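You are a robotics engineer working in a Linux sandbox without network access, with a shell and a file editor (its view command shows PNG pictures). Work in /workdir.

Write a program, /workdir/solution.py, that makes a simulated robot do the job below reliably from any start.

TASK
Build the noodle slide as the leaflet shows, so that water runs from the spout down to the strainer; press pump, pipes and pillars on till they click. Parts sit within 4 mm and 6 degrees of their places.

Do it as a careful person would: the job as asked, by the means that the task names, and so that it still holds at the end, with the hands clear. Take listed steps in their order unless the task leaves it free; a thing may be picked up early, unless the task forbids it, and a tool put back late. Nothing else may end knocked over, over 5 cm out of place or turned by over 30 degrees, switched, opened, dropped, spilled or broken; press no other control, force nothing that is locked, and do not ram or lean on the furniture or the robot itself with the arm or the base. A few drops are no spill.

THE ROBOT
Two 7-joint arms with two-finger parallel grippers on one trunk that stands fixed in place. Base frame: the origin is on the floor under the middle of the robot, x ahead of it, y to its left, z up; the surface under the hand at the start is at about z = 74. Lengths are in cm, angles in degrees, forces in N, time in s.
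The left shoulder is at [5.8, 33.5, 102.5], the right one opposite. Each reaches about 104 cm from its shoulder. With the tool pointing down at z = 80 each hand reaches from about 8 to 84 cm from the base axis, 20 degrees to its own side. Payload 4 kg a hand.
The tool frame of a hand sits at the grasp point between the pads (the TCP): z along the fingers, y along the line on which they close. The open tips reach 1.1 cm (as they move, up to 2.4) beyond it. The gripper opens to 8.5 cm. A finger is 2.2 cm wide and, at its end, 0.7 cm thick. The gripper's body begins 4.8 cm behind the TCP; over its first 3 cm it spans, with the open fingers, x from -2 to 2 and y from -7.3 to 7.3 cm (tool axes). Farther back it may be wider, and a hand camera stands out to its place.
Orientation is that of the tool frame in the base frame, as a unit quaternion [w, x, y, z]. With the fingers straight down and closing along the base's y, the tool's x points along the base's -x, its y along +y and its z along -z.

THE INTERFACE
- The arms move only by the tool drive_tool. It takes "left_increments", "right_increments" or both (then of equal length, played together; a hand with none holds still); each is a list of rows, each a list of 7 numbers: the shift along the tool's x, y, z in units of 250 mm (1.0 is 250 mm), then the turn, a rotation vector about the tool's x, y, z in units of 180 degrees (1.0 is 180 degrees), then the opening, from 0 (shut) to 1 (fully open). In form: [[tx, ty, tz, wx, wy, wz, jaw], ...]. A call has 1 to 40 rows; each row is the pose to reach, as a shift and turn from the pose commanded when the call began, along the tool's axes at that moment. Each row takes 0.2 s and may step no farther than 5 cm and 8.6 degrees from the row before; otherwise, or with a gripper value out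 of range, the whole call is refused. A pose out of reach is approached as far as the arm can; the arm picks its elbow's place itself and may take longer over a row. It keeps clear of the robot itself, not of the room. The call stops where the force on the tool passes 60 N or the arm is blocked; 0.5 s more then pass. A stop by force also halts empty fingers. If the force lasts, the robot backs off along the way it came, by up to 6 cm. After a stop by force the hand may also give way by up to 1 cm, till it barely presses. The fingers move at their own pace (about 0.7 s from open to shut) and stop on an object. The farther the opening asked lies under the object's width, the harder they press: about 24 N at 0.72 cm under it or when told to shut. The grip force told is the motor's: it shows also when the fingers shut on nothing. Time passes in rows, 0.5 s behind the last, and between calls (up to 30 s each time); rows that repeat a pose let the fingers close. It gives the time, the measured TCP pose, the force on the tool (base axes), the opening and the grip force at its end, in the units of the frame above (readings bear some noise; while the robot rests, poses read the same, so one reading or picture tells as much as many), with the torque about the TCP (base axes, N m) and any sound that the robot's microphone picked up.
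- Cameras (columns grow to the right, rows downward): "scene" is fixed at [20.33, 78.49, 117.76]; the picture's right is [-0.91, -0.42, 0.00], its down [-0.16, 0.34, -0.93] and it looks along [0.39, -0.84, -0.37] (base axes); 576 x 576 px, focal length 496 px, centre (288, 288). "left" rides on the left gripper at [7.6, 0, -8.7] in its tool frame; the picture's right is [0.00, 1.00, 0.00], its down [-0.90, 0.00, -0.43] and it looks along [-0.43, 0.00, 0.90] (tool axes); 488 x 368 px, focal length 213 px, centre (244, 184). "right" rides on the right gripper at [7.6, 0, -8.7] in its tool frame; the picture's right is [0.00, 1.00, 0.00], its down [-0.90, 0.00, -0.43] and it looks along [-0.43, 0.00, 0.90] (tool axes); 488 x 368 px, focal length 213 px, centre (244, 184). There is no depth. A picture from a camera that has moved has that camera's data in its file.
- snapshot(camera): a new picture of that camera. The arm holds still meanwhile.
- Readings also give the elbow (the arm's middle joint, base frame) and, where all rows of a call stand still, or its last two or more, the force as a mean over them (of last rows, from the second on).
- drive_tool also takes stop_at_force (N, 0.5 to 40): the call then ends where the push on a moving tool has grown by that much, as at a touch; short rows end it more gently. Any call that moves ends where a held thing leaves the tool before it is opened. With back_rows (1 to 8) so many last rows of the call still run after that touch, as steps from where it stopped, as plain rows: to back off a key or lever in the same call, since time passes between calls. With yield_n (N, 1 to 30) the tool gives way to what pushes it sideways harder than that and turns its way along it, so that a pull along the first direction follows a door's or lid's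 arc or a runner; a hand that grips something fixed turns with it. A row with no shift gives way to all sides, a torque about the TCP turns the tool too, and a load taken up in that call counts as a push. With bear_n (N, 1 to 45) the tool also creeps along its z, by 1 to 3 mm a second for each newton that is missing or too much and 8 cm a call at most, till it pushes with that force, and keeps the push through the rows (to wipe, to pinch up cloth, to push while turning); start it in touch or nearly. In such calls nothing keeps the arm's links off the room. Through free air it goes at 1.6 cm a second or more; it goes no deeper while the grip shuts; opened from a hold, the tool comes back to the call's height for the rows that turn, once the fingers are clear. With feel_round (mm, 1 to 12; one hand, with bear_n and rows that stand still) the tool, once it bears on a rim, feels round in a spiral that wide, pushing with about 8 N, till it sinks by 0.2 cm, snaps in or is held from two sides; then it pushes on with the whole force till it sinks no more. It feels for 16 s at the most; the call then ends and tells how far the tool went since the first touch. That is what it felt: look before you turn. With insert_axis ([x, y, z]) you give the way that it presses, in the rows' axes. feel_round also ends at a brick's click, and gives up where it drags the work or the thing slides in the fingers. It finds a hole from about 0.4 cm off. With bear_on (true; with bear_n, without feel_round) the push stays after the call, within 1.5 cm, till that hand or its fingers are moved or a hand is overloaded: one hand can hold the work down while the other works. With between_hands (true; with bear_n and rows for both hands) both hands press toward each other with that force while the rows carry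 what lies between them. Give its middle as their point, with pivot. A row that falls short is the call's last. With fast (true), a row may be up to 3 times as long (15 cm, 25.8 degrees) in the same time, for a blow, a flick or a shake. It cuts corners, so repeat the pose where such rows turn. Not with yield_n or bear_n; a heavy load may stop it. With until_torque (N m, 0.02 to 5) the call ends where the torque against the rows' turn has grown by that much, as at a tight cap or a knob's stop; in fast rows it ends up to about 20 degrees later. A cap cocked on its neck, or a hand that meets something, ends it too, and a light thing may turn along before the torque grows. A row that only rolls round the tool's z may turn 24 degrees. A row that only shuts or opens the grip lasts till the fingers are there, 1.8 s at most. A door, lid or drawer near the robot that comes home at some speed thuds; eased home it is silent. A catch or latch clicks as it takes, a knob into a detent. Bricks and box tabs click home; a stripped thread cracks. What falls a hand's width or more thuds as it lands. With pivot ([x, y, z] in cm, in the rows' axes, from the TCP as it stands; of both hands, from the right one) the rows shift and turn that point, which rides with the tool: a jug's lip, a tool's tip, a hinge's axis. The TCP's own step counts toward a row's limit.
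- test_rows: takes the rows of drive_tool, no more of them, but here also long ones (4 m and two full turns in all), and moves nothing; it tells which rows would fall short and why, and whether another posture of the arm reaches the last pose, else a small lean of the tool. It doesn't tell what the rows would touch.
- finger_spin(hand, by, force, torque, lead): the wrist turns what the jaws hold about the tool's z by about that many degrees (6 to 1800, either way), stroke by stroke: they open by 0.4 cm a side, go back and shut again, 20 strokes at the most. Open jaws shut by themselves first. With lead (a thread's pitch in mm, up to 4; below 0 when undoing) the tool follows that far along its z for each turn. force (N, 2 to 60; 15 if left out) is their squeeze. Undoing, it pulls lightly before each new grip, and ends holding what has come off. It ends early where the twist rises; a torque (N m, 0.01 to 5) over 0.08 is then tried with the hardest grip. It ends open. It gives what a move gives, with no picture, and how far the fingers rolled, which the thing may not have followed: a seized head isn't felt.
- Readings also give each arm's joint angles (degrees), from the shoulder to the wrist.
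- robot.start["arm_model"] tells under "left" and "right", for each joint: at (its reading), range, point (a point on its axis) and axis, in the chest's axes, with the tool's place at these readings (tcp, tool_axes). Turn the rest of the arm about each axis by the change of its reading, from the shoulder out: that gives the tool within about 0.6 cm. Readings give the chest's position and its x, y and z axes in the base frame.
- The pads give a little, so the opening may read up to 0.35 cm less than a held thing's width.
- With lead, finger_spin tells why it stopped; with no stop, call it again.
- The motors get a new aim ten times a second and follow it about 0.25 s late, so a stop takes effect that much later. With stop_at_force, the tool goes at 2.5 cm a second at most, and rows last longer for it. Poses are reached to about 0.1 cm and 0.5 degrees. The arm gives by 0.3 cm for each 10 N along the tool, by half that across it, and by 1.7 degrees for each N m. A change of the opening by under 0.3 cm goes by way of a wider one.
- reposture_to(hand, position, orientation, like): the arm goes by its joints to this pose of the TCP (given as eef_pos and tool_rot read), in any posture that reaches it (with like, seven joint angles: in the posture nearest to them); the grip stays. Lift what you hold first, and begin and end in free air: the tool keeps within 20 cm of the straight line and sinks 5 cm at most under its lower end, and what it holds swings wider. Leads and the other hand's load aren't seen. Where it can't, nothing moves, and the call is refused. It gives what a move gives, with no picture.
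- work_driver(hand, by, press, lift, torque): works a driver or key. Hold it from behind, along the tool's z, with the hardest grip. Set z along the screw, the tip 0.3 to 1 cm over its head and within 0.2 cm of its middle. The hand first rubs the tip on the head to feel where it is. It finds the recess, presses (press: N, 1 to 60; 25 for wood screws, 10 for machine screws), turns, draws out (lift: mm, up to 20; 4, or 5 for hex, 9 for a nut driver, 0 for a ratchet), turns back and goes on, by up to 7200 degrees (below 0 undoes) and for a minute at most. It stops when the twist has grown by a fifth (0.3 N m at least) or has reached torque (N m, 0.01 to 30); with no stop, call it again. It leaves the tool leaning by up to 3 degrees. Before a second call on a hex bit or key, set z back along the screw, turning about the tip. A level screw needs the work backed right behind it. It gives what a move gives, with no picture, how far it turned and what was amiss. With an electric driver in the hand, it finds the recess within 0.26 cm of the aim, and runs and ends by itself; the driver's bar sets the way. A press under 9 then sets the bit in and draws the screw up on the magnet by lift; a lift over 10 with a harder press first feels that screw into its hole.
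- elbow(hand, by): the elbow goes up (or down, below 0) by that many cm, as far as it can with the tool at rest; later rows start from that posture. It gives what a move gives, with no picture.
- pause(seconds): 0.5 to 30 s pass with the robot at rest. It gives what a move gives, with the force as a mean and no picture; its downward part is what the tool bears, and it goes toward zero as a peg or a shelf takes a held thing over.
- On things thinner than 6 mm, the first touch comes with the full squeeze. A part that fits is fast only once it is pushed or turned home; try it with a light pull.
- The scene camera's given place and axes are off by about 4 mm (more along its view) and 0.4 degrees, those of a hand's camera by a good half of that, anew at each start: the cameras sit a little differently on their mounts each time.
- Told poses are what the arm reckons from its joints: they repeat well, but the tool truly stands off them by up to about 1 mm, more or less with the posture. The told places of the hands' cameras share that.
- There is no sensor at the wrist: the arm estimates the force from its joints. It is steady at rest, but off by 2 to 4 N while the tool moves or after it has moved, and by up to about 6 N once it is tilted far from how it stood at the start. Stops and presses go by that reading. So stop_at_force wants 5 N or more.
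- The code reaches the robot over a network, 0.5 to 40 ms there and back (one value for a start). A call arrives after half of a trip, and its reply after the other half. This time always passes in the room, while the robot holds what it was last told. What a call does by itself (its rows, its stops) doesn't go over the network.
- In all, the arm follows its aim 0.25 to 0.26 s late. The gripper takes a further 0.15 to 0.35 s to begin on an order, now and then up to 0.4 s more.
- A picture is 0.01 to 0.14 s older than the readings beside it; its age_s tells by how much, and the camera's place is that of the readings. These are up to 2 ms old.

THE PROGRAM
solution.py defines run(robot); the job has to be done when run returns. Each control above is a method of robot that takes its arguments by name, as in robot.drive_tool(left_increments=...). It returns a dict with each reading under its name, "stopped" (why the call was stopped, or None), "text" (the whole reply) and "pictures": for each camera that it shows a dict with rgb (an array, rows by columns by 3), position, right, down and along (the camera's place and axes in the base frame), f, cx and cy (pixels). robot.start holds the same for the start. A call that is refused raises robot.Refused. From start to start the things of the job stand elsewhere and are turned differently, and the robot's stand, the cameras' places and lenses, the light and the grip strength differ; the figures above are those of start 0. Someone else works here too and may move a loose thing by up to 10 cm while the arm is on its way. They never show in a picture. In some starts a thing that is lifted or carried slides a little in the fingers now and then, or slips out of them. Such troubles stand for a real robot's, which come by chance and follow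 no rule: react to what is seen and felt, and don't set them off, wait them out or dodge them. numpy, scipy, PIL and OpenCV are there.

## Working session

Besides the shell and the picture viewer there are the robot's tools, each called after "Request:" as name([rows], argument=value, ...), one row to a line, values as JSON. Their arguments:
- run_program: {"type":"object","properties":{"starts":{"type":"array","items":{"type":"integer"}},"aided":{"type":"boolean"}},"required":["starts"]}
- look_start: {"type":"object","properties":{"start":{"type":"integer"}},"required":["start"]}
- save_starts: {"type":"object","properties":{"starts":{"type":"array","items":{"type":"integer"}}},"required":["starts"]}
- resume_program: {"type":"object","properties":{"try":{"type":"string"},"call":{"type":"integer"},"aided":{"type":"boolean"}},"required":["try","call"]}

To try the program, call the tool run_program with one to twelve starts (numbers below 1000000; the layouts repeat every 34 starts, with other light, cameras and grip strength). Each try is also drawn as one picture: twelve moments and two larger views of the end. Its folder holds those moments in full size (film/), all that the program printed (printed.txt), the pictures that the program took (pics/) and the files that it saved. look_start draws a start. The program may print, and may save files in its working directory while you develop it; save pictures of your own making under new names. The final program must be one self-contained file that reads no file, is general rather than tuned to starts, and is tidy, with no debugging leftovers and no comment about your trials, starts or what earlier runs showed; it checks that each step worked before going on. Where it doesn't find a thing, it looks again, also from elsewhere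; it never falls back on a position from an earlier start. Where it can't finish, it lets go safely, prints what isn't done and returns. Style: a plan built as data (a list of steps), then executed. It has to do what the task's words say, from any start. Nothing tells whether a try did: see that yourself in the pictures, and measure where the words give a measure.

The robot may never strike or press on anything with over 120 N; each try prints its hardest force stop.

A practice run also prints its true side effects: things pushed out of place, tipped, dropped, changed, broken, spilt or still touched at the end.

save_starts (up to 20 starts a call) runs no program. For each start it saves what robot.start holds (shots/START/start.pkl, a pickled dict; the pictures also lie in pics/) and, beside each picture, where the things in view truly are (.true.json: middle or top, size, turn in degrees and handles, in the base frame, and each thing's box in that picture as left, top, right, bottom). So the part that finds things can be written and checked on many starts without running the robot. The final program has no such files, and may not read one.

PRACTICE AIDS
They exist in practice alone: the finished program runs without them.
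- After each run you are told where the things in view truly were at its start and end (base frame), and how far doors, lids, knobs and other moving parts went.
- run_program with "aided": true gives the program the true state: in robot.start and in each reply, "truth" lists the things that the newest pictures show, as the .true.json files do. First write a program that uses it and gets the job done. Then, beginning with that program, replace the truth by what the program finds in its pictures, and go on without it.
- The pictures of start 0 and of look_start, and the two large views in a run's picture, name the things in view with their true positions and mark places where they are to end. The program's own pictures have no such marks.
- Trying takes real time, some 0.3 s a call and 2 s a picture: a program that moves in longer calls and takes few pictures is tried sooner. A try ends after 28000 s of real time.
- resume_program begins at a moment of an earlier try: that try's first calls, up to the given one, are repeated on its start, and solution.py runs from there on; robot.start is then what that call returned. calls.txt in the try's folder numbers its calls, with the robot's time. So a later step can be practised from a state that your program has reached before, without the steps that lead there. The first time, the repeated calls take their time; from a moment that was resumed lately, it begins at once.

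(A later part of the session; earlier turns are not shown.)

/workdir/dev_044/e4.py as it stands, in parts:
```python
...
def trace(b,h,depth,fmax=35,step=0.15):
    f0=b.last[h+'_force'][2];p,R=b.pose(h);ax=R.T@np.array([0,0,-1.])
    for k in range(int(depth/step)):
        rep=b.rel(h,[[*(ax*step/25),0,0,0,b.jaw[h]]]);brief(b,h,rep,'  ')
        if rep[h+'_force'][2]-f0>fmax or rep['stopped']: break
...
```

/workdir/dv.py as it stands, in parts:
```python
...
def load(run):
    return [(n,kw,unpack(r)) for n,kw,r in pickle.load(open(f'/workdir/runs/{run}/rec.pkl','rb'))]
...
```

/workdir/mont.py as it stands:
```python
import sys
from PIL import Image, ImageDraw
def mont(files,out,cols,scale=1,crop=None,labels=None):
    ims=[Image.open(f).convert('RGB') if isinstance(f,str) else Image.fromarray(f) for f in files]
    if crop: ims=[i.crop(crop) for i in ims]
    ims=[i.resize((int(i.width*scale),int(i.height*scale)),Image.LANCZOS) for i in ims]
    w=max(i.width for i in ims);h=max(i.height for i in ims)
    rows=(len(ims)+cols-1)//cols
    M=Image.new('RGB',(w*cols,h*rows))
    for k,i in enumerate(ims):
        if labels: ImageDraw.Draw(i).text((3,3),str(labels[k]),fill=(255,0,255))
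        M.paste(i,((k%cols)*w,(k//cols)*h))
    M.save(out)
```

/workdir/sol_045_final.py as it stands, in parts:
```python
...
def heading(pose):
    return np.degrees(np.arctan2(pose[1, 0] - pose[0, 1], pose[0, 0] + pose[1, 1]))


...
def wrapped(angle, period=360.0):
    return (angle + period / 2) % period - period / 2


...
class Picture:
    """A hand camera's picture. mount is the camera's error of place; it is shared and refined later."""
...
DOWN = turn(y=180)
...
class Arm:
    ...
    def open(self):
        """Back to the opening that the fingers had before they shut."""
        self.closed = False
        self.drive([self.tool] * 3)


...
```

```bash
cd /workdir; grep -E "misfit" runs/047_start28/trace.txt | grep -E "9[56]\.[0-9]+\]" | cut -c1-200; cat > t77.py <<'EOF'
# spout yaw: truth vs belief through the last step
from dv import *
import re
for d in sorted(sum((glob.glob(f'runs/{p}*') for p in sys.argv[1:]),[])):
    run=d[5:];tr=open(d+'/trace.txt').read().split('\n');L=pickle.load(open(d+'/rec.pkl','rb'))
    def ty(c):
        for k in range(c,max(c-3,0),-1):
            for t in L[k][2].get('truth') or []:
                if 'spout' in t['name']: return t['yaw']
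    out=[]
    for l in tr:
        m=re.match(r'\[(\d+)\]\s+relocate ->\s+spout<.*yaw([-\d.]+)',l)
        if m and ty(int(m[1])) is not None: out.append(f'loc {wrapped(float(m[2])-ty(int(m[1]))):.0f} ({ty(int(m[1]))})')
        m=re.match(r'\[(\d+)\]\s+misfit -> \(\(([\d.]+) ([\d.]+) <\[[^\]]* (9[56][.\d]*)\s*\] yaw([-\d.]+)',l)
        if m: out.append(f'| q{m[2]} e{m[3]} saw {m[5]} true {ty(int(m[1]))}')
    print(run,*out)
EOF
python t77.py 033 034 037 043 044 046 047
```

```text
[53]     misfit -> ((0.45 0.63 <[51.93  6.65 95.62] yaw139.0 lean0.1>) 0.86)  
[63]     misfit -> ((0.30 0.47 <[52.05  6.67 95.65] yaw135.4 lean0.1>) 0.13)  
033_start102 loc 0 (100.0) | q0.41 e0.61 saw 135.5 true 135.0 | q0.42 e0.58 saw 134.0 true 135.0
033_start103 loc -0 (89.0) | q0.47 e0.67 saw 135.1 true 135.0 | q0.48 e0.58 saw 134.9 true 135.0
033_start104
033_start105 loc 0 (88.0) | q0.30 e0.51 saw 135.5 true 133.0 | q0.35 e0.51 saw 135.8 true 133.0
033_start106 loc -0 (103.0) | q0.39 e0.58 saw 140.0 true 141.0 loc -0 (141.0) | q0.45 e0.67 saw 134.3 true 135.0 | q0.36 e0.47 saw 135.2 true 135.0
033_start107 loc -0 (25.0) | q0.49 e0.67 saw 134.4 true 136.0 | q0.41 e0.50 saw 135.2 true 136.0
033_start108 loc -0 (82.0) | q0.41 e0.60 saw 135.8 true 136.0 | q0.38 e0.47 saw 133.8 true 136.0
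033_start109 loc 0 (68.0) | q0.42 e0.61 saw 133.7 true 135.0 | q0.43 e0.55 saw 135.5 true 135.0
033_start110 loc -0 (124.0) | q0.43 e0.61 saw 135.0 true 135.0 | q0.44 e0.58 saw 135.6 true 135.0
033_start111 loc -1 (98.0) | q0.46 e0.65 saw 134.4 true 135.0 | q0.53 e0.62 saw 134.8 true 135.0
033_start112 loc -77 (157.0) loc -81 (157.0) loc -76 (157.0) loc -70 (157.0) loc 0 (158.0) | q0.35 e0.54 saw 135.0 true 134.0 | q0.38 e0.51 saw 133.8 true 134.0
033_start113
034_start114 loc 0 (-126.0) loc 9 (-135.0) loc -1 (67.0) loc 0 (67.0) loc -0 (73.0) | q0.47 e0.67 saw 134.4 true 135.0 | q0.46 e0.54 saw 135.5 true 135.0
034_start115
034_start116
034_start117
037_start115 loc 1 (-107.0)
037_start116 loc -0 (30.0)
037_start117 loc 0 (84.0) loc -176 (-79.0) loc -13 (-174.0) loc -10 (-174.0) loc 38 (50.0) loc -0 (50.0) | q0.44 e0.59 saw 135.2 true 136.0 | q0.41 e0.59 saw 134.7 true 136.0
037_start118 loc -0 (100.0)
037_start119 loc -0 (92.0) loc 159 (-174.0) loc -11 (89.0) loc -10 (89.0) loc 0 (179.0) loc -1 (179.0) | q0.46 e0.64 saw 134.5 true 135.0 | q0.51 e0.61 saw 135.0 true 135.0
037_start120 loc 0 (103.0) loc 0 (-167.0) | q0.39 e0.57 saw 134.4 true 135.0 | q0.36 e0.46 saw 134.2 true 135.0
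043_start144 loc -0 (124.0) | q0.47 e0.66 saw 137.5 true 138.0 | q0.40 e0.51 saw 135.4 true 138.0
043_start145 loc -1 (98.0) loc -0 (111.0) loc -1 (113.0) loc -1 (113.0) | q0.44 e0.63 saw 134.5 true 135.0 | q0.49 e0.59 saw 135.1 true 135.0
043_start146 loc -1 (157.0)
043_start147 loc -1 (74.0) | q0.31 e0.53 saw 134.3 true 136.0 | q0.43 e0.58 saw 135.0 true 136.0
043_start148 loc 0 (-126.0) loc -0 (23.0) | q0.37 e0.54 saw 134.0 true 135.0 | q0.41 e0.48 saw 135.2 true 135.0
043_start149 loc 0 (-107.0) | q0.37 e0.55 saw 134.8 true 135.0 | q0.45 e0.59 saw 135.6 true 135.0
044_start150 loc 0 (30.0) | q0.44 e0.62 saw 134.3 true 135.0 | q0.36 e0.52 saw 134.3 true 135.0
044_start151 loc 1 (84.0) | q0.44 e0.63 saw 134.2 true 135.0 | q0.38 e0.66 saw 134.8 true 135.0
044_start152 loc -0 (100.0) | q0.46 e0.64 saw 134.4 true 135.0 | q0.45 e0.56 saw 135.7 true 135.0
044_start153 loc -0 (92.0) | q0.30 e0.52 saw 143.1 true 143.0 loc -1 (143.0) | q0.36 e0.53 saw 134.1 true 135.0 | q0.44 e0.53 saw 134.9 true 135.0
044_start154 loc 1 (103.0) | q0.32 e0.48 saw 135.2 true 134.0 | q0.37 e0.48 saw 134.4 true 134.0
044_start155 loc 0 (-71.0) | q0.45 e0.64 saw 134.3 true 135.0 | q0.44 e0.53 saw 133.9 true 135.0
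044_start170 loc 0 (100.0) | q0.46 e0.64 saw 134.9 true 135.0 | q0.51 e0.60 saw 136.7 true 135.0
044_start171 loc -0 (89.0) | q0.36 e0.57 saw 135.1 true 135.0 | q0.43 e0.54 saw 134.1 true 135.0
044_start172 loc -0 (-137.0) | q0.38 e0.54 saw 134.5 true 135.0 | q0.43 e0.52 saw 136.4 true 135.0
044_start173 loc -0 (88.0) | q0.38 e0.55 saw 134.4 true 134.0 | q0.52 e0.62 saw 136.0 true 134.0
044_start174 loc 0 (103.0) | q0.40 e0.57 saw 135.2 true 135.0 | q0.46 e0.57 saw 135.4 true 135.0
044_start175 loc -1 (25.0) | q0.48 e0.66 saw 134.4 true 136.0 | q0.45 e0.54 saw 135.8 true 136.0
046_start28 loc -0 (90.0) loc 0 (90.0) | q0.47 e0.67 saw 135.9 true 136.0 | q0.46 e0.56 saw 135.6 true 136.0
047_start28 loc -0 (90.0) loc 0 (90.0) | q0.45 e0.63 saw 139.0 true 140.0 | q0.30 e0.47 saw 135.4 true 140.0
```

```bash
cd /workdir; cat > t78.py <<'EOF'
from dv import *
ims=[]
for a in sys.argv[1:]:
    run,r=a.split(':');lo,hi=map(int,r.split('-'));L=load(run);print(run);row=[]
    for k in range(lo,hi+1):
        n,kw,rep=L[k]
        for t in rep.get('truth') or []:
            if 'spout' in t['name'] and n=='snapshot':
                h=kw['camera'];p=Picture(rep['pictures'][h],3.2,np.zeros(6));print('  ',k,t['centre'],t['yaw'],t['tilt'],'tool yaw %.1f'%heading(p.tool@DOWN),'rel %.1f'%wrapped(t['yaw']-heading(p.tool@DOWN)),p.tool[:3,3].round(2));row.append(cv2.resize(p.rgb[60:330,170:320].astype(np.uint8),None,fx=2,fy=2))
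    ims.append(np.hstack((row+[row[0]*0]*5)[:5]))
cv2.imwrite('v/a.png',np.vstack(ims)[...,::-1])
EOF
grep -n "pick  T(.*spout" runs/043_start144/trace.txt runs/033_start106/trace.txt | cut -c1-100; python t78.py 047_start28:36-53 044_start153:368-386
```

```text
runs/043_start144/trace.txt:229:[441] pick  T(1.6 right spout <[39.89 27.03 74.  ] yaw120.5 lean0.0>
runs/033_start106/trace.txt:181:[335] pick  T(1.6 right spout <[45.12 15.71 74.  ] yaw102.7 lean0.0>
runs/033_start106/trace.txt:205:[372] pick  T(2.8 left spout <[57.    1.64 95.96] yaw137.1 lean0.4> 
047_start28
   38 [63.4, -21.7, 75.6] 90.0 0 tool yaw -91.0 rel -179.0 [ 63.57 -23.85  83.87]
   42 [63.4, -21.7, 75.6] 90.0 0 tool yaw -89.5 rel 179.5 [ 63.66 -23.89  76.88]
   44 [63.5, -21.7, 75.6] 91.0 0 tool yaw -89.5 rel -179.5 [ 63.66 -23.91  76.92]
   48 [50.3, 8.2, 100.4] 140.0 1 tool yaw -45.7 rel -174.3 [ 52.1    6.77 101.72]
   53 [50.2, 8.1, 97.2] 140.0 0 tool yaw -45.7 rel -174.3 [ 52.07   6.69 105.51]
044_start153
   371 [36.7, 19.0, 75.6] 92.0 0 tool yaw -90.7 rel -177.3 [36.95 16.78 83.89]
   375 [36.7, 19.0, 75.6] 92.0 0 tool yaw -88.6 rel -179.4 [36.92 16.82 76.9 ]
   377 [36.8, 19.0, 75.6] 92.0 0 tool yaw -88.6 rel -179.4 [36.92 16.8  76.89]
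   381 [50.5, 13.3, 100.3] 140.0 1 tool yaw -45.5 rel -174.5 [ 52.31  11.81 101.63]
   386 [50.3, 13.1, 97.2] 143.0 0 tool yaw -46.4 rel -170.6 [ 52.41  11.65 105.56]
```

View /workdir/v/a.png

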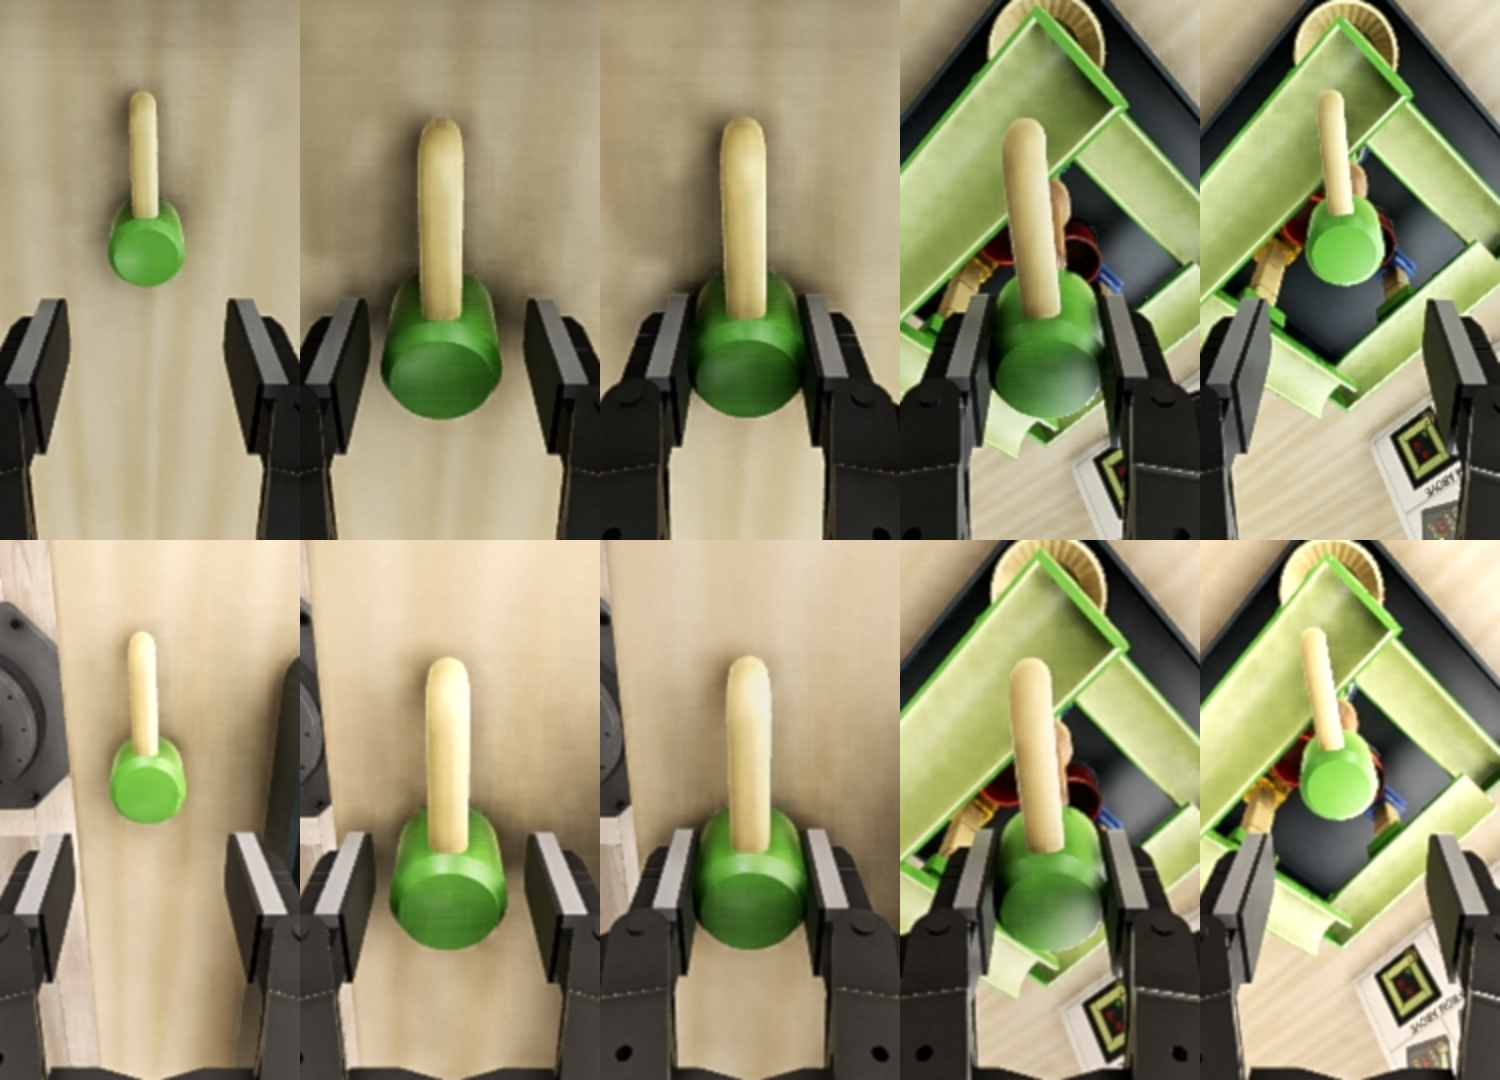

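```bash
cd /workdir; ls; ls dev; wc -l dev/*; cat mk.sh; md5sum sol_045_final.py solution.py
```

```text
chk.py
close.pkl
dev
dev_016
dev_022
dev_030
dev_033
dev_037
dev_044
dv.py
e.py
ed.py
fake.py
gains.npy
gains_old.npy
lab_start.pkl
m28.pkl
mk.sh
mk28.py
mkt.sh
mont.py
mount0.pkl
o1.txt
o2.txt
o3.txt
o4.txt
off.py
pics
runs
sc_022_start37.pkl
sc_022_start47.pkl
sc_022_start49.pkl
sc_022_start53.pkl
sc_022_start70.pkl
shots
sol_043.py
sol_045_final.py
sol_dev_backup.py
solution.py
spout.pkl
spout_scan.npy
spout_scan2.npy
start0
t1.py
t10.py
t11.py
t12.py
t13.py
t14.py
t15.py
t16.py
t17.py
t18.py
t19.py
t2.py
t20.py
t21.py
t22.py
t23.py
t24.py
t25.py
t26.py
t27.py
t28.py
t29.py
t3.py
t30.py
t31.py
t32.py
t33.py
t34.py
t35.py
t36.py
t37.py
t38.py
t39.py
t4.py
t40.py
t41.py
t42.py
t43.py
t44.py
t45.py
t46.py
t47.py
t48.py
t49.py
t5.py
t50.py
t51.py
t52.py
t53.py
t54.py
t55.py
t56.py
t57.py
t58.py
t59.py
t6.py
t60.py
t61.py
t62.py
t63.py
t64.py
t65.py
t66.py
t67.py
t68.py
t69.py
t7.py
t70.py
t71.py
t72.py
t73.py
t74.py
t75.py
t76.py
t77.py
t78.py
t8.py
t9.py
util.py
v
base.py
e1.py
e2.py
e3.py
e4.py
e5.py
e6.py
e7.py
p1_shapes.py
p2_kit.py
p3_sight.py
p4_search.py
p5_arm.py
p6_scene.py
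p7_plan.py
p8_build.py
rec.py
    69 dev/base.py
    19 dev/e1.py
    54 dev/e2.py
    34 dev/e3.py
    42 dev/e4.py
    19 dev/e5.py
    13 dev/e6.py
     7 dev/e7.py
   159 dev/p1_shapes.py
   178 dev/p2_kit.py
   268 dev/p3_sight.py
    96 dev/p4_search.py
   178 dev/p5_arm.py
   363 dev/p6_scene.py
   279 dev/p7_plan.py
   331 dev/p8_build.py
    99 dev/rec.py
  2208 total
#!/bin/bash
cd /workdir; cat dev/p1_shapes.py dev/p2_kit.py dev/p3_sight.py dev/p4_search.py dev/p5_arm.py dev/p6_scene.py dev/p7_plan.py dev/p8_build.py > solution.py
[ "$1" = final ] || cat dev/rec.py >> solution.py
python -c "import solution" && wc -l solution.py
7bb972628a832a57fa84ab9bb55b57d4  sol_045_final.py
2fc795638b2d613c4c942f600b0fdab8  solution.py
```

```bash
cd /workdir; cat dev/p6_scene.py
```

```text
# ---------------------------------------------------------------- what stands where

SURE, SURE_EDGES = 0.09, 0.28
TABLE_X, TABLE_Y = (-25, 38), (-54, 52)


class Match(namedtuple("Match", "quality edges pose")):
    """How well a pose agrees with the pictures: in all, and by its edges alone."""

    def confirms(self, level):
        """Whether an expected part is there; glare can hide its colour, but not its outline."""
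        return self.quality > level * SURE or self.edges > level * SURE_EDGES


def judged(mesh, pose, support, pictures, others):
    """The match of a pose whose edges have this support, its colours counted in."""
    share, views = cover(mesh, pose, pictures, others)
    return Match(support * share * views / (views + 0.3), support, pose)


def matched(mesh, pose, pictures, others):
    """The pose fitted to the pictures by sliding it, and how well it then agrees with them."""
    backs = [inverse(picture.pose) for picture in pictures]
    x, support = fit(mesh, pictures, lambda x: backs @ slid(pose, x), (0.6, 0.6, 10), others)
    return judged(mesh, slid(pose, x), support, pictures, others)


def matched_freely(mesh, pose, pictures, others):
    """The same with the height and the tilt free too."""
    backs = [inverse(picture.pose) for picture in pictures]
    x, support = fit(mesh, pictures, lambda x: backs @ tumbled(mesh, pose, x), (0.5, 0.5, 0.5, 6, 6, 12), others)
    return judged(mesh, tumbled(mesh, pose, x), support, pictures, others)


def polished(mesh, found, pictures, others):
    """The match after swings about either end and random jumps, for as long as they better it."""
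    random, angle = np.random.default_rng(0), 60 / mesh.radius
    swings = [turned_about(np.eye(4), end * UP, times * angle * axis)
              for end in (0, mesh.high[2]) for axis in np.eye(3)[:2] for times in (-2, -1, 1, 2)]
    while True:
        jumps = [tumbled(mesh, found.pose, x) for x in random.normal(0, (0.8, 0.8, 0.8, angle, angle, 25), (16, 6))]
        jumped = best([matched_freely(mesh, pose, pictures, others) for pose in jumps + list(found.pose @ swings)])
        if jumped.quality <= 1.1 * found.quality + 0.003:
            return best([found, jumped])
        found = jumped


def aimed(kind, pose, pictures, sweep=40):
    """A spout's thin nozzle is sought apart from its cap: the pose is turned to where it clearly shows."""
    if kind is not SPOUT:
        return pose
    yaws = np.arange(-sweep, sweep + 1, 2)
    scores, counts = np.zeros((2, len(yaws)))
    for (k, yaw), picture in itertools.product(enumerate(yaws), pictures):
        view = inverse(picture.pose) @ pose @ turn(z=yaw)
        points, normals, found, strength = edge_matches(picture, kind.mesh, view, 4)
        miss = np.sum(picture.pixels(apply(view, points)) * normals, 1) - found
        hits = (strength * np.exp(-(miss / 2.4) ** 2))[points[:, 0] > 1.9]
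        scores[k], counts[k] = scores[k] + np.sum(hits - 0.12), counts[k] + len(hits)
    gain = (scores.max() - scores[np.abs(yaws) <= 4].max()) / (counts.max() + 10)
    return pose @ turn(z=yaws[scores.argmax()]) if gain > 0.15 else pose


def matched_in_hand(kind, pose, picture):
    """The match of a held part, which may have slid along the pads or swung round between them."""
    mesh, tool = kind.mesh, picture.tool
    view, back = inverse(picture.pose) @ tool, inverse(tool)

    def fitted(method, hold, *limits):
        x, support = method(mesh, [picture], lambda x: [view @ twist(x) @ hold], *limits)
        return judged(mesh, tool @ twist(x) @ hold, support, [picture], [])

    def swung(pose, xs, zs, angles):
        holds = [shift(x, 0, z) @ turned_about(back @ pose, 1.4 * UP, (0, angle, 0))
                 for x, z, angle in itertools.product(xs, zs, angles)]
        return best([fitted(fit, hold, (0.3, 0.03, 0.3, 0.2, 5, 2)) for hold in holds])

    near = fitted(fit_with_jumps, back @ aimed(kind, pose, [picture]),
                  (0.08, 0.03, 0.04, 0.2, 0.5, 2 if kind is SPOUT else 0.5), (0.35, 0, 0.35, 0, 4, 0))
    rough = swung(pose, (-0.6, 0, 0.6), (0, 0.7, 1.4), range(-72, 73, 8))
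    far = swung(rough.pose, (-0.3, 0, 0.3), (-0.7, -0.35, 0, 0.35, 0.7), (-5, 0, 5))
    return far if far.quality > 1.2 * near.quality + 0.5 * SURE and angle_between(far.pose, near.pose) > 10 else near


def standings(kind, places):
    """Upright poses at the places; only a chute is so long that its yaw counts from the first."""
    if kind is CHUTE:
        return placings(np.eye(4), places[::3], np.arange(0, 180, 15))
    return placings(np.eye(4), places, [0])


def best(matches):
    return max(matches, key=lambda match: match.quality)


class Part:
    """pose is None while it isn't known where the part is; step is the step that has seated it.

    quality is that of its last match in a survey; misses counts how often it was wanted and not seen;
    doubts are places where it wrongly seemed to be.
    """

    def __init__(self, kind):
        self.kind, self.pose, self.step = kind, None, None
        self.quality, self.misses, self.doubts, self.dropped = 0.0, 0, [], False

    def middle(self, pose=None):
        return apply(self.pose if pose is None else pose, self.kind.mesh.middle)

    def likeliest(self, matches):
        """The best of the matches. Each doubt about its place counts against a match, and so
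        does leaning or lying, unless the part has been dropped."""
        def trust(pose):
            doubts = sum(np.linalg.norm(self.middle(pose) - place) < 2.5 for place in self.doubts)
            return 0.6 ** (doubts + (not is_upright(pose) and not self.dropped))

        return best([match._replace(quality=match.quality * trust(match.pose)) for match in matches])


class Scene:
    """table is the point that the searches centre on: straight ahead at first, then where the basin was found."""

    def __init__(self):
        self.basin, self.leaflet = None, None
        self.table = np.array([58.0, 0.0, TABLE])
        self.parts = [Part(kind) for kind in KIT]

    def solids(self, without=None):
        things = [(BASIN, self.basin), (LEAFLET, self.leaflet)]
        things += [(part.kind.mesh, part.pose) for part in self.parts if part is not without]
        return [(mesh, pose) for mesh, pose in things if pose is not None]

    def points(self, without=None):
        clouds = [apply(pose, mesh.points) for mesh, pose in self.solids(without)]
        return np.float32(np.concatenate([[self.table], *clouds]))

    def loose(self, kind=None):
        return [part for part in self.parts if part.step is None and kind in (None, part.kind)]

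    def strays(self):
        """The loose parts in or over the basin, the highest first."""
        return sorted((part for part in self.loose() if part.pose is not None and self.in_basin(part.middle())),
                      key=lambda part: -part.middle()[2])

    def roof(self, stray):
        """The highest seated chute or spout above a stray part, or None."""
        above = [part for part in self.parts
                 if part.step and part.kind in (CHUTE, SPOUT) and part.middle()[2] > stray.middle()[2]]
        return max(above, key=lambda part: part.middle()[2], default=None)

    def undone(self):
        return [step for step in PLAN if not any(part.step is step for part in self.parts)]

    def in_basin(self, points, margin=0.0):
        return (np.abs(apply(inverse(self.basin), points)[..., :2]) < np.add((14.0, 14.8), margin)).all(-1)

    def table_places(self, pitch):
        """Points on the table and on the basin's floor, before the leaflet, where a part may be."""
        places = lattice(self.table[0] + TABLE_X, self.table[1] + TABLE_Y, pitch, TABLE)
        places[self.in_basin(places), 2] += FLOOR
        if self.leaflet is None:
            return places
        behind = apply(inverse(self.leaflet), places)
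        return places[(behind[:, 0] < 0) | (np.abs(behind[:, 1]) > 21)]

    def vacant(self, places, part):
        """Of the places, those where the other things leave room for this part; never none."""
        room = cKDTree(self.points(part)).query(places + UP * 2.5)[0]
        return places[room >= min(part.kind.mesh.high[1] - 0.8, 1.8, room.max())]

    def is_taken(self, part, pose):
        """Whether another loose part is where this one would be at the pose."""
        return any(clearance(part.kind.mesh.box, pose, apply(other.pose, other.kind.mesh.points)) < 0.2
                   for other in self.loose() if other is not part and other.pose is not None)

    def weighed(self, part, match, resting):
        """The match, lowered where the part would be sunk in something, or would lean on nothing."""
        points, others, core = apply(match.pose, part.kind.mesh.points), self.points(part), part.kind.core
        if points[:, 2].min() < TABLE - 0.6 or (core is not None and clearance(core, match.pose, others) == 0):
            return match._replace(quality=0.5 * match.quality)
        propped = cKDTree(others).query(points)[0].min() < 0.8
        return match if resting else match._replace(quality=(0.9 if propped else 0.65) * match.quality)

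    def places_round(self, part, count):
        places = self.table_places(0.7)
        return places[np.argsort(np.linalg.norm(places - part.middle(), axis=1))[:count]]

    def set_basin(self, pose):
        self.table = pose[:3, 3] if self.basin is None else self.table
        self.basin = pose
        for part in self.parts:
            if part.step:
                part.pose = pose @ part.step.place

    def landmarks(self):
        """The basin's marks with the parts that are fast on it, as one mesh, and all that may hide them."""
        fast = [part for part in self.parts if part.step and part.step.clicks]
        mesh = Mesh(*mark_pieces(), *[(apply(p.step.place, p.kind.mesh.corners), p.kind.mesh.colours) for p in fast])
        return mesh, [(other, pose) for other, pose in self.solids() if not any(pose is part.pose for part in fast)]

    def find_basin(self, pictures):
        """Returns whether it was found."""
        mesh = self.landmarks()[0]
        poses = placings(np.eye(4), lattice((35, 85), (-30, 30), 1.0, TABLE), np.arange(-30, 31, 5))
        found = best([matched(mesh, pose, pictures, []) for pose in proposals(mesh, pictures, poses, 5, [], 3)])
        if found.quality > SURE:
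            self.set_basin(found.pose)
        return found.quality > SURE

    def track_basin(self, pictures):
        """Follows the small shifts that pressing gives the basin. Returns whether it was seen."""
        mesh, others = self.landmarks()
        backs = [inverse(picture.pose) for picture in pictures]
        x, support = fit_with_jumps(mesh, pictures, lambda x: backs @ slid(self.basin, x),
                                    (0.2, 0.2, 0.3), (0.4, 0.4, 0), others)
        if support > 0.18:
            self.set_basin(slid(self.basin, x))
        return support > 0.18

    def calibrate(self, arms, pictures):
        """Fits both cameras' mounts and the basin's place together."""
        hands = [[arm.mount is picture.mount for arm in arms].index(True) for picture in pictures]

        def views_of(x):
            return [inverse(picture.told @ twist(x[6 * hand:])) @ slid(self.basin, x[12:])
                    for picture, hand in zip(pictures, hands)]

        spread = ([0.2] * 3 + [0.3] * 3) * 2 + [0.5, 0.5, 1]
        x, _ = fit(MARKS, pictures, views_of, spread, self.solids()[1:], (5, 3, 2, 1.5))
        arms[0].mount[:], arms[1].mount[:] = x[:6], x[6:12]
        self.set_basin(slid(self.basin, x[12:]))

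    def find_leaflet(self, pictures):
        x, y = self.table[:2]
        poses = placings(np.eye(4), lattice((x + 15, x + 38), (y - 20, y + 20), 1.0, TABLE), np.arange(-24, 25, 4))
        self.leaflet = proposals(LEAFLET_PRINT, pictures, poses, 4, [], 1)[0]

    def search(self, part, pictures, places, count=4):
        """The best match for the part standing upright at one of the places."""
        kind, others, places = part.kind, self.solids(part), self.vacant(places, part)
        yaws = {CHUTE: (0, 180), SPOUT: range(0, 360, 24)}.get(kind, (0, 30, 60) if kind.period else (0,))
        starts = proposals(kind.cues[0], pictures, standings(kind, places), 12, others, count)
        found = part.likeliest(matched(kind.mesh, pose @ turn(z=yaw), pictures, others)
                               for yaw in yaws for pose in starts)
        return part.likeliest([matched(kind.mesh, aimed(kind, found.pose, pictures, 180), pictures, others)])

    def ground(self, kind, pose):
        """The point of the table or of the basin's floor under a part at this pose."""
        x, y, _ = apply(pose, kind.mesh.middle * UP)
        return shift(x, y, TABLE + FLOOR * self.in_basin((x, y, TABLE)))

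    def settled(self, kind, pose):
        """The nearest pose in which a part stands or lies flat on the ground."""
        rest = max((rest @ turn(z=spin) for rest in kind.rests for spin in kind.spins),
                   key=lambda rest: rest[2, :3] @ pose[2, :3])
        return self.ground(kind, pose) @ turn(z=heading(pose @ inverse(rest))) @ rest

    def search_dropped(self, part, pictures, places, count):
        """The best match for the part near one of the places, lying or leaning on something, or askew on its seat."""
        kind, mesh, others = part.kind, part.kind.mesh, self.solids(part)
        lying = placings(kind.sides[0], places[::2], np.arange(0, 360, 10))
        starts = [self.ground(kind, pose) @ turn(z=heading(pose @ inverse(kind.sides[0])) + yaw) @ rest
                  for cue in kind.cues for pose in proposals(cue, pictures, lying, 8, others, count)
                  for yaw in range(0, 360, 45 if max(mesh.high - mesh.low) < 8 else 180) for rest in kind.rests[1:]]
        starts += [pose for poses in (lying, standings(kind, places))
                   for pose in proposals(mesh, pictures, poses, 0, others, count // 2, True)]
        rough = sorted((matched_freely(mesh, pose, pictures, others) for pose in starts),
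                       key=lambda match: -part.likeliest([match]).quality)[:3]
        fine = [polished(mesh, match, pictures, others) for match in rough]
        rests = [self.settled(kind, match.pose) for match in rough + fine]
        for step in self.undone()[:1]:
            seat = self.basin @ step.place
            if step.kind is kind and step.clicks:
                rests.append(seat)
            elif step.kind is kind:
                fine.append(polished(mesh, matched_freely(mesh, seat, pictures, others), pictures, others))
        return part.likeliest([self.weighed(part, match, False) for match in fine]
                              + [self.weighed(part, matched(mesh, pose, pictures, others), True) for pose in rests])

    def confirm(self, part, pictures):
        return part.likeliest([matched(part.kind.mesh, part.pose, pictures, self.solids(part))])

    def find_parts(self, pictures):
        """Confirms the loose parts where they were, then searches for the others, ever more widely."""
        places = self.table_places(1.0)

        def where_it_was(part):
            return [] if part.pose is None else [self.confirm(part, pictures)]

        def beside_the_basin(part):
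            return [self.search(part, pictures, places[~self.in_basin(places, 1)])]

        def anywhere(part):
            return [search(part, pictures, places, 12) for search in (self.search, self.search_dropped)]

        missing = self.loose()
        for matches, enough in ((where_it_was, SURE), (beside_the_basin, 1.5 * SURE), (anywhere, SURE)):
            for part in missing:
                lenience = 0.8 ** min(part.misses, 4) if matches is anywhere else 1
                part.quality, _, part.pose = best([Match(enough * lenience, 0, None)] + matches(part))
            missing = [part for part in missing if part.pose is None]

    def find_toppled(self, pictures):
        """Tells standing from lying for the loose parts that aren't plainly seen as they were."""
        for part in self.loose():
            if part.pose is not None:
                found, places = self.confirm(part, pictures), self.places_round(part, 300)
                if found.quality < 3 * SURE or part.dropped:
                    part.quality, _, part.pose = best([self.weighed(part, found, True),
                                                       self.search(part, pictures, places, 2),
                                                       self.search_dropped(part, pictures, places, 2)])

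    def refit(self, part, picture, yaw, spread, jumps):
        """The part's match after sliding it along and across the direction yaw and turning it."""
        mesh, others, back = part.kind.mesh, self.solids(part), inverse(picture.pose)
        pose, axes = aimed(part.kind, part.pose, [picture]), turn(z=yaw)[:3, :3]
        x, support = fit_with_jumps(mesh, [picture], lambda x: [back @ slid(pose, axes @ x)], spread, jumps, others)
        return judged(mesh, slid(pose, axes @ x), support, [picture], others)

    def relocate(self, part, picture):
        """Refits a loose part in the picture; where it isn't at its place, searches round about."""
        found = self.refit(part, picture, heading(part.pose), (0.4, 0.4, 6), (0.5, 0.3, 0))
        if found.quality < 2 * SURE and is_upright(part.pose) and part.pose[2, 3] < TABLE + 1:
            other = self.search(part, [picture], self.places_round(part, 1100))
            differs = distance(other.pose, found.pose) > 1 or found.quality < SURE
            if differs and other.quality > 1.5 * max(found.quality, SURE):
                found = other
        part.pose = part.kind.alike(found.pose, part.pose) if found.confirms(0.7) else None

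    def is_gone(self, part, pictures):
        share, views = cover(part.kind.mesh, part.pose, pictures, self.solids(part))
        return views > 0.5 and share < 0.25

    def follow_parts(self, target, picture):
        """Refits the target and any other loose part in view that has been moved."""
        for part in self.loose():
            if part is target or (part.pose is not None and self.is_gone(part, [picture])):
                self.relocate(part, picture)

    def misfit(self, part, step, pictures):
        """The part's match near its seat, free in all six ways, and how far off that is (1 is the limit)."""
        kind, others = part.kind, self.solids(part)
        seat = kind.alike(self.basin @ step.place, part.pose)
        start = aimed(kind, seat, pictures)
        backs = [inverse(picture.pose) @ start for picture in pictures]
        x, support = fit_with_jumps(kind.mesh, pictures, lambda x: backs @ twist(x), (0.15, 0.15, 0.2, 1, 1, 2),
                                    (0.4, 0.4, 0.5, 5, 5, 5 * (kind is CHUTE)), others)
        error = kind.alike(inverse(seat) @ start @ twist(x), np.eye(4))
        dx, dy, dz = apply(error, kind.mesh.middle * UP) - kind.mesh.middle * UP
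        return (judged(kind.mesh, seat @ error, support, pictures, others),
                max(np.hypot(dx, dy) / 0.4, dz / 0.8, lean(error) / 4.5, abs(heading(error)) / 4.5))

    def unseated(self, pictures):
        """Of the parts that only rest on their seats: those clearly seen off them, each with its pose if known."""
        for part in self.parts:
            if part.step and not part.step.clicks and part.kind is not SLEEVE:
                found, misfit = self.misfit(part, part.step, pictures)
                if found.quality > SURE and misfit > 2:
                    yield part, found.pose
                elif self.is_gone(part, pictures):
                    yield part, None
```

```bash
cd /workdir; cat dev/p8_build.py
```

```text
# ---------------------------------------------------------------- doing the steps

SURVEY = turn(z=180) @ turn(y=25) @ DOWN
CLOSE_VIEWS = ((40, 20, 26), (0, 5, 20), (-100, -10, 18))
WIDE_VIEWS = ((40, 25, 40), (-60, 25, 40))
HOVER = 2.0
DRAG, TOUCH, PUSH, PRESS = 5.0, 8.0, 12.0, 24.0
TRIES = 16


class Builder:
    def __init__(self, robot):
        self.arms = [Arm(robot, "left"), Arm(robot, "right")]
        self.scene = Scene()
        self.surveys, self.calibrated = 0, False
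        self.scene.find_basin([Picture(robot.start["pictures"][arm.name], arm.width, arm.mount) for arm in self.arms])

    # -------- getting about

    def travel(self, arm, goal, opening=None):
        opening = arm.opening if opening is None else opening
        up, across, down = plan_way(arm, goal, opening, self.scene.points(arm.held))
        arm.move(up)
        arm.opening = opening
        arm.move(across)
        arm.move(down)

    def park(self, arm):
        rest = shift(36, 52 * arm.side, 108) @ turn(z=180 + 25 * arm.side) @ DOWN
        if distance(arm.tool, rest) > 2:
            self.travel(arm, rest)
        if arm.is_wound():
            arm.unwind()
            arm.move([rest])

    def make_ready(self, arm):
        """Parks the other arm, and this one too if it has to unwind."""
        for other in self.arms:
            if other is not arm or arm.is_wound():
                self.park(other)

    # -------- looking

    def survey(self):
        """Pictures of the whole table from above, each time from other places."""
        pictures = []
        dx, dy = 5 * min(self.surveys, 1) * np.cos(2.4 * self.surveys + np.array([0, np.pi / 2]))
        self.surveys += 1
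        for arm in self.arms:
            self.make_ready(arm)
            far = 30 if arm.side > 0 else -40
            for x, y in ((-8, far), (15, far), (12, 8 * arm.side), (-8, 16 * arm.side)):
                self.travel(arm, arm.leaned(shift(*self.scene.table + (x + dx, y + dy, 34)) @ SURVEY), FULLY_OPEN)
                pictures.append(arm.look())
        return pictures

    def basin_views(self, views):
        """Pictures of the basin from (yaw, slant, gap), or from as much farther as is clear."""
        pictures = []
        points, boxes = self.scene.points(), hand_boxes(FULLY_OPEN)
        for arm in self.arms[::-1]:
            self.make_ready(arm)
            for yaw, slant, nearest in views:
                for gap in range(nearest, 50, 3):
                    pose = arm.leaned(camera_pose(self.scene.basin[:3, 3], 180 + yaw * arm.side, slant, gap))
                    if min(clearance(boxes, arm.leaned(shift(z=z) @ pose), points) for z in (0, 5, 10)) > 3.5:
                        self.travel(arm, pose, FULLY_OPEN)
                        pictures.append(arm.look())
                        break
        return pictures

    def first_look(self):
        """Finds everything on the table and calibrates the cameras on the basin."""
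        pictures = self.survey()
        if self.scene.basin is None and not self.scene.find_basin(pictures):
            raise Setback("the basin isn't to be seen")
        self.scene.calibrate(self.arms, pictures)
        self.scene.find_leaflet(pictures)
        self.scene.find_parts(pictures)
        if any(part.pose is None for part in self.scene.parts):
            self.scene.find_parts(pictures + self.survey())
        self.scene.calibrate(self.arms, pictures + self.basin_views(CLOSE_VIEWS))
        self.calibrated = True

    def look_again(self):
        pictures = self.survey()
        if not self.scene.track_basin(pictures) and not self.scene.find_basin(pictures):
            raise Setback("the basin isn't to be seen")
        for part, pose in self.scene.unseated(pictures):
            part.step, part.pose, part.dropped = None, pose, True
        self.scene.find_parts(pictures)
        self.scene.find_toppled(pictures)

    def inspect(self):
        """A last look at the whole slide; a doubt is settled from other places."""
        pictures = self.basin_views(WIDE_VIEWS) or self.survey()
        self.scene.track_basin(pictures)
        if any(self.scene.unseated(pictures)):
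            self.look_again()

    def measure_hold(self, arm, picture):
        """Measures how the part lies in the fingers now. Returns whether it was made out."""
        found = matched_in_hand(arm.held.kind, arm.tool @ arm.hold, picture)
        swing = abs(rotation_vector(inverse(arm.tool) @ found.pose @ inverse(arm.hold))[1])
        arm.hold = inverse(arm.tool) @ found.pose
        if swing > 15:
            raise Setback(f"the {arm.held.kind.name} has swung round in the fingers")
        return found.edges > 0.12

    # -------- handling

    def approach(self, arm, part, grip):
        """Brings the open fingers round the part, which has to be where it was expected."""
        expected, name = part.pose, part.kind.name
        self.make_ready(arm)
        self.travel(arm, arm.leaned(backed(expected @ grip.pose)), grip.opening)
        self.scene.follow_parts(part, arm.look())
        if part.pose is None or distance(part.pose, expected) > 1.0 or angle_between(part.pose, expected) > 12:
            part.doubts.append(part.middle(expected))
            raise Setback(f"the {name} isn't where it was")
        aim = part.pose @ grip.pose
        if clearance(grip_boxes(grip.opening, grip.width), aim, self.scene.points(part)) < 0.05:
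            raise Setback(f"something stands in the way of the {name}")
        arm.move([arm.leaned(backed(aim, APPROACH - 1))])
        if arm.drive([arm.leaned(pose) for pose in between(arm.tool, aim, 1.0)], stop_at_force=TOUCH + 1):
            raise Setback(f"the hand touched something on its way to the {name}")
        arm.move([aim])
        if not self.scene.refit(part, arm.look(), heading(expected), (0.2, 0.2, 3), (0.25, 0.25, 0)).confirms(0.35):
            raise Setback(f"the {name} isn't where it was")

    def pick(self, transfer):
        arm, part, kind = transfer.arm, transfer.part, transfer.part.kind
        part.pose = part.pose @ turn(z=transfer.pick_spin)
        self.approach(arm, part, transfer.grip)
        arm.shut()
        if abs(arm.width - transfer.grip.width) > 0.5:
            part.doubts.append(part.middle())
            raise Setback(f"the fingers missed the {kind.name}")
        # The pads centre the part and square its flat sides, so only its place along them is open.
        spread = 0.2, 0.1, 4 if kind is SPOUT else 1
        found = self.scene.refit(part, arm.look(), heading(arm.tool @ DOWN), spread, (0.35, 0, 0))
        part.pose = arm.source = kind.alike(found.pose, part.pose)
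        arm.held, arm.hold, arm.girth = part, inverse(arm.tool) @ part.pose, arm.width

    def lower(self, arm, aim, depth):
        """Lowers the tool to the aim and a little beyond, till the part touches."""
        arm.move([shift(z=depth + 0.7) @ aim])
        arm.drive(between(arm.tool, shift(z=-0.7) @ aim, 0.25), stop_at_force=TOUCH)
        arm.check_grip()

    def let_go(self, arm):
        if arm.held and arm.is_empty():
            arm.held.pose, arm.held.dropped = None, True
        elif arm.held:
            arm.held.pose = arm.tool @ arm.hold
        arm.held = None
        arm.open()
        arm.move([arm.leaned(pose) for pose in between(arm.tool, backed(arm.tool), 1.5)])

    def set_down(self, arm, pose):
        part = arm.held
        self.travel(arm, arm.leaned(shift(z=HOVER + 1) @ pose @ inverse(arm.hold)))
        self.measure_hold(arm, arm.look())
        self.lower(arm, pose @ inverse(arm.hold), 0.8)
        # A part that is stood up may come to rest on the slanting fingers; drawn out level, they don't lift it.
        aside = shift(*-4.5 * unit(arm.tool[:3, 2] * (1, 1, 0)) + 0.1 * UP) @ arm.tool
        if lean(arm.tool @ DOWN) > 45 and clearance(hand_boxes(arm.opening), aside, self.scene.points(part)) > 0.3:
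            arm.open()
            arm.move(between(arm.tool, aside, 0.6))
        self.let_go(arm)
        part.pose = self.scene.settled(part.kind, pose)
        part.dropped |= not is_upright(pose)
        self.scene.relocate(part, arm.look())

    def drag(self, part, arm, pose, stroke):
        """Lowers the shut fingers onto the part's back or behind it, and takes it along."""
        self.make_ready(arm)
        self.travel(arm, shift(z=3.5) @ pose, 0)
        if arm.drive(between(arm.tool, pose, 0.25), stop_at_force=DRAG + 1):
            arm.bear(DRAG, stroke)
        else:
            arm.drive(between(arm.tool, shift(*stroke) @ pose, 0.25), stop_at_force=DRAG + 1)
        part.pose = shift(*stroke) @ part.pose
        arm.move([shift(z=4) @ arm.tool])

    def seat(self, arm, step, spin):
        """One go at fitting the held part. Returns whether it clicked or sank to its seat."""
        def aim():
            return self.scene.basin @ step.place @ turn(z=spin) @ inverse(arm.hold)

        def gap():
            return arm.tool[2, 3] - aim()[2, 3]

        def home():
            return "snap" in arm.heard if step.clicks else gap() < min(0.55 * step.depth, 0.7)

        self.travel(arm, arm.leaned(shift(z=step.depth + HOVER) @ aim()))
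        picture = arm.look()
        if not self.measure_hold(arm, picture):
            raise Setback(f"the {step.kind.name} has shifted in the fingers")
        arm.held.pose = arm.tool @ arm.hold
        self.scene.track_basin([picture])
        if clearance(hand_boxes(arm.width), aim(), self.scene.points(arm.held)) < 0.1:
            raise Setback(f"the {step.kind.name} lies too crooked in the fingers")
        arm.heard = ""
        self.lower(arm, aim(), step.depth)
        if not home():
            arm.bear(PUSH)
        if not home() and gap() > 0.55 * step.depth:
            arm.bear(TOUCH, feel_round=5)
        if not home() and step.clicks and gap() < 0.7 * step.depth:
            arm.bear(PRESS)
        return home()

    def has_landed(self, arm, step):
        """Whether the held part had dropped onto its seat. It may have clicked, so it is pressed and not lifted."""
        def offset():
            return (arm.tool @ arm.hold - self.scene.basin @ step.place)[:3, 3]

        if not step.clicks or np.hypot(*offset()[:2]) > 0.5 or offset()[2] > step.depth + 0.5:
            return False
        arm.heard = ""
        arm.bear(PRESS)
        if "snap" in arm.heard:
            return True
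        self.measure_hold(arm, arm.look())
        return offset()[2] < 0.55 * step.depth

    def free_hands(self):
        """Puts back what is held and lifts the hands clear."""
        for arm in self.arms:
            if not arm.is_empty():
                self.set_down(arm, plan_return(self.scene, arm))
            elif (arm.closed or arm.tool[2, 3] < TABLE + 8
                  or clearance(hand_boxes(arm.width), arm.tool, self.scene.points()) < 2):
                self.let_go(arm)

    # -------- steps

    def fit_part(self, transfer, step):
        """Picks the part, seats it and checks the seat: by its click, else by sight."""
        arm, part, scene = transfer.arm, transfer.part, self.scene
        self.pick(transfer)
        if not self.has_landed(arm, step) and not any(self.seat(arm, step, transfer.place_spin) for _ in range(3)):
            raise Setback(f"the {part.kind.name} doesn't go on")
        if step.clicks:
            part.step = step
        self.let_go(arm)
        pictures = [arm.look()]
        scene.track_basin(pictures)
        if not step.clicks:
            found, misfit = scene.misfit(part, step, pictures)
            if misfit > 1 or not found.confirms(0.7):
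                part.pose, part.dropped = found.pose if found.quality > SURE else None, True
                raise Setback(f"the {part.kind.name} doesn't sit right")
        part.step, part.pose = step, scene.basin @ step.place

    def rearrange(self, parts, whim):
        """Makes one of the parts easier to take: by a detour, by unseating what is above it, or by a drag."""
        scene, part = self.scene, parts[0]
        goal = scene.basin @ next(step.place for step in scene.undone() if step.kind is part.kind)
        detour = plan_detour(scene, self.arms, parts, goal, whim)
        if detour:
            transfer, station = detour
            transfer.part.dropped |= not is_upright(transfer.part.pose)
            self.pick(transfer)
            self.set_down(transfer.arm, station @ turn(z=transfer.place_spin))
            if transfer.part.dropped:
                self.look_again()
        elif part in scene.strays() and scene.roof(part) and part.quality > 1.25 * SURE:
            scene.roof(part).step = None
        else:
            drag = is_fallen(part.pose) and plan_drag(scene, self.arms, part, whim)
            part.doubts.append(part.middle())
            if drag:
                self.drag(part, *drag)
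            raise Setback(f"no grip on the {part.kind.name} was within reach")

    def attempt(self, step, whim):
        """Does the step, or something that makes it possible. Stray parts are taken out of the basin first."""
        scene, strays = self.scene, self.scene.strays()
        parts = strays[:1] or [part for part in scene.loose(step.kind) if part.pose is not None]
        if not parts:
            scene.loose(step.kind)[0].misses += 1
            raise Setback(f"the {step.kind.name} isn't to be seen")
        its_turn = parts[0].kind is step.kind and len(strays) < 2
        transfer = its_turn and plan_transfer(scene, self.arms, parts, scene.basin @ step.place, whim)
        if transfer:
            self.fit_part(transfer, step)
        else:
            self.rearrange(parts, whim)

    def build(self):
        """Works on the first step that isn't done; after a setback it looks at everything anew."""
        tries, setbacks, unsure = Counter(), Counter(), True
        while self.scene.undone() and tries[self.scene.undone()[0].text] < TRIES:
            text = self.scene.undone()[0].text
            tries[text] += 1
            try:
                if unsure:
                    self.free_hands()
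                    (self.look_again if self.calibrated else self.first_look)()
                unsure = False
                self.attempt(self.scene.undone()[0], setbacks[text] // 2)
                if not self.scene.undone():
                    self.inspect()
            except Setback as setback:
                print(f"{text}: {setback}")
                setbacks[text] += 1
                unsure = True

    def withdraw(self):
        """Leaves both hands empty and clear of the slide."""
        for _ in range(3):
            try:
                self.free_hands()
                for arm in self.arms:
                    self.park(arm)
                return
            except Setback as setback:
                print(f"withdrawing: {setback}")


def run(robot):
    builder = Builder(robot)
    builder.build()
    builder.withdraw()
    for step in builder.scene.undone():
        print("not done:", step.text)
```

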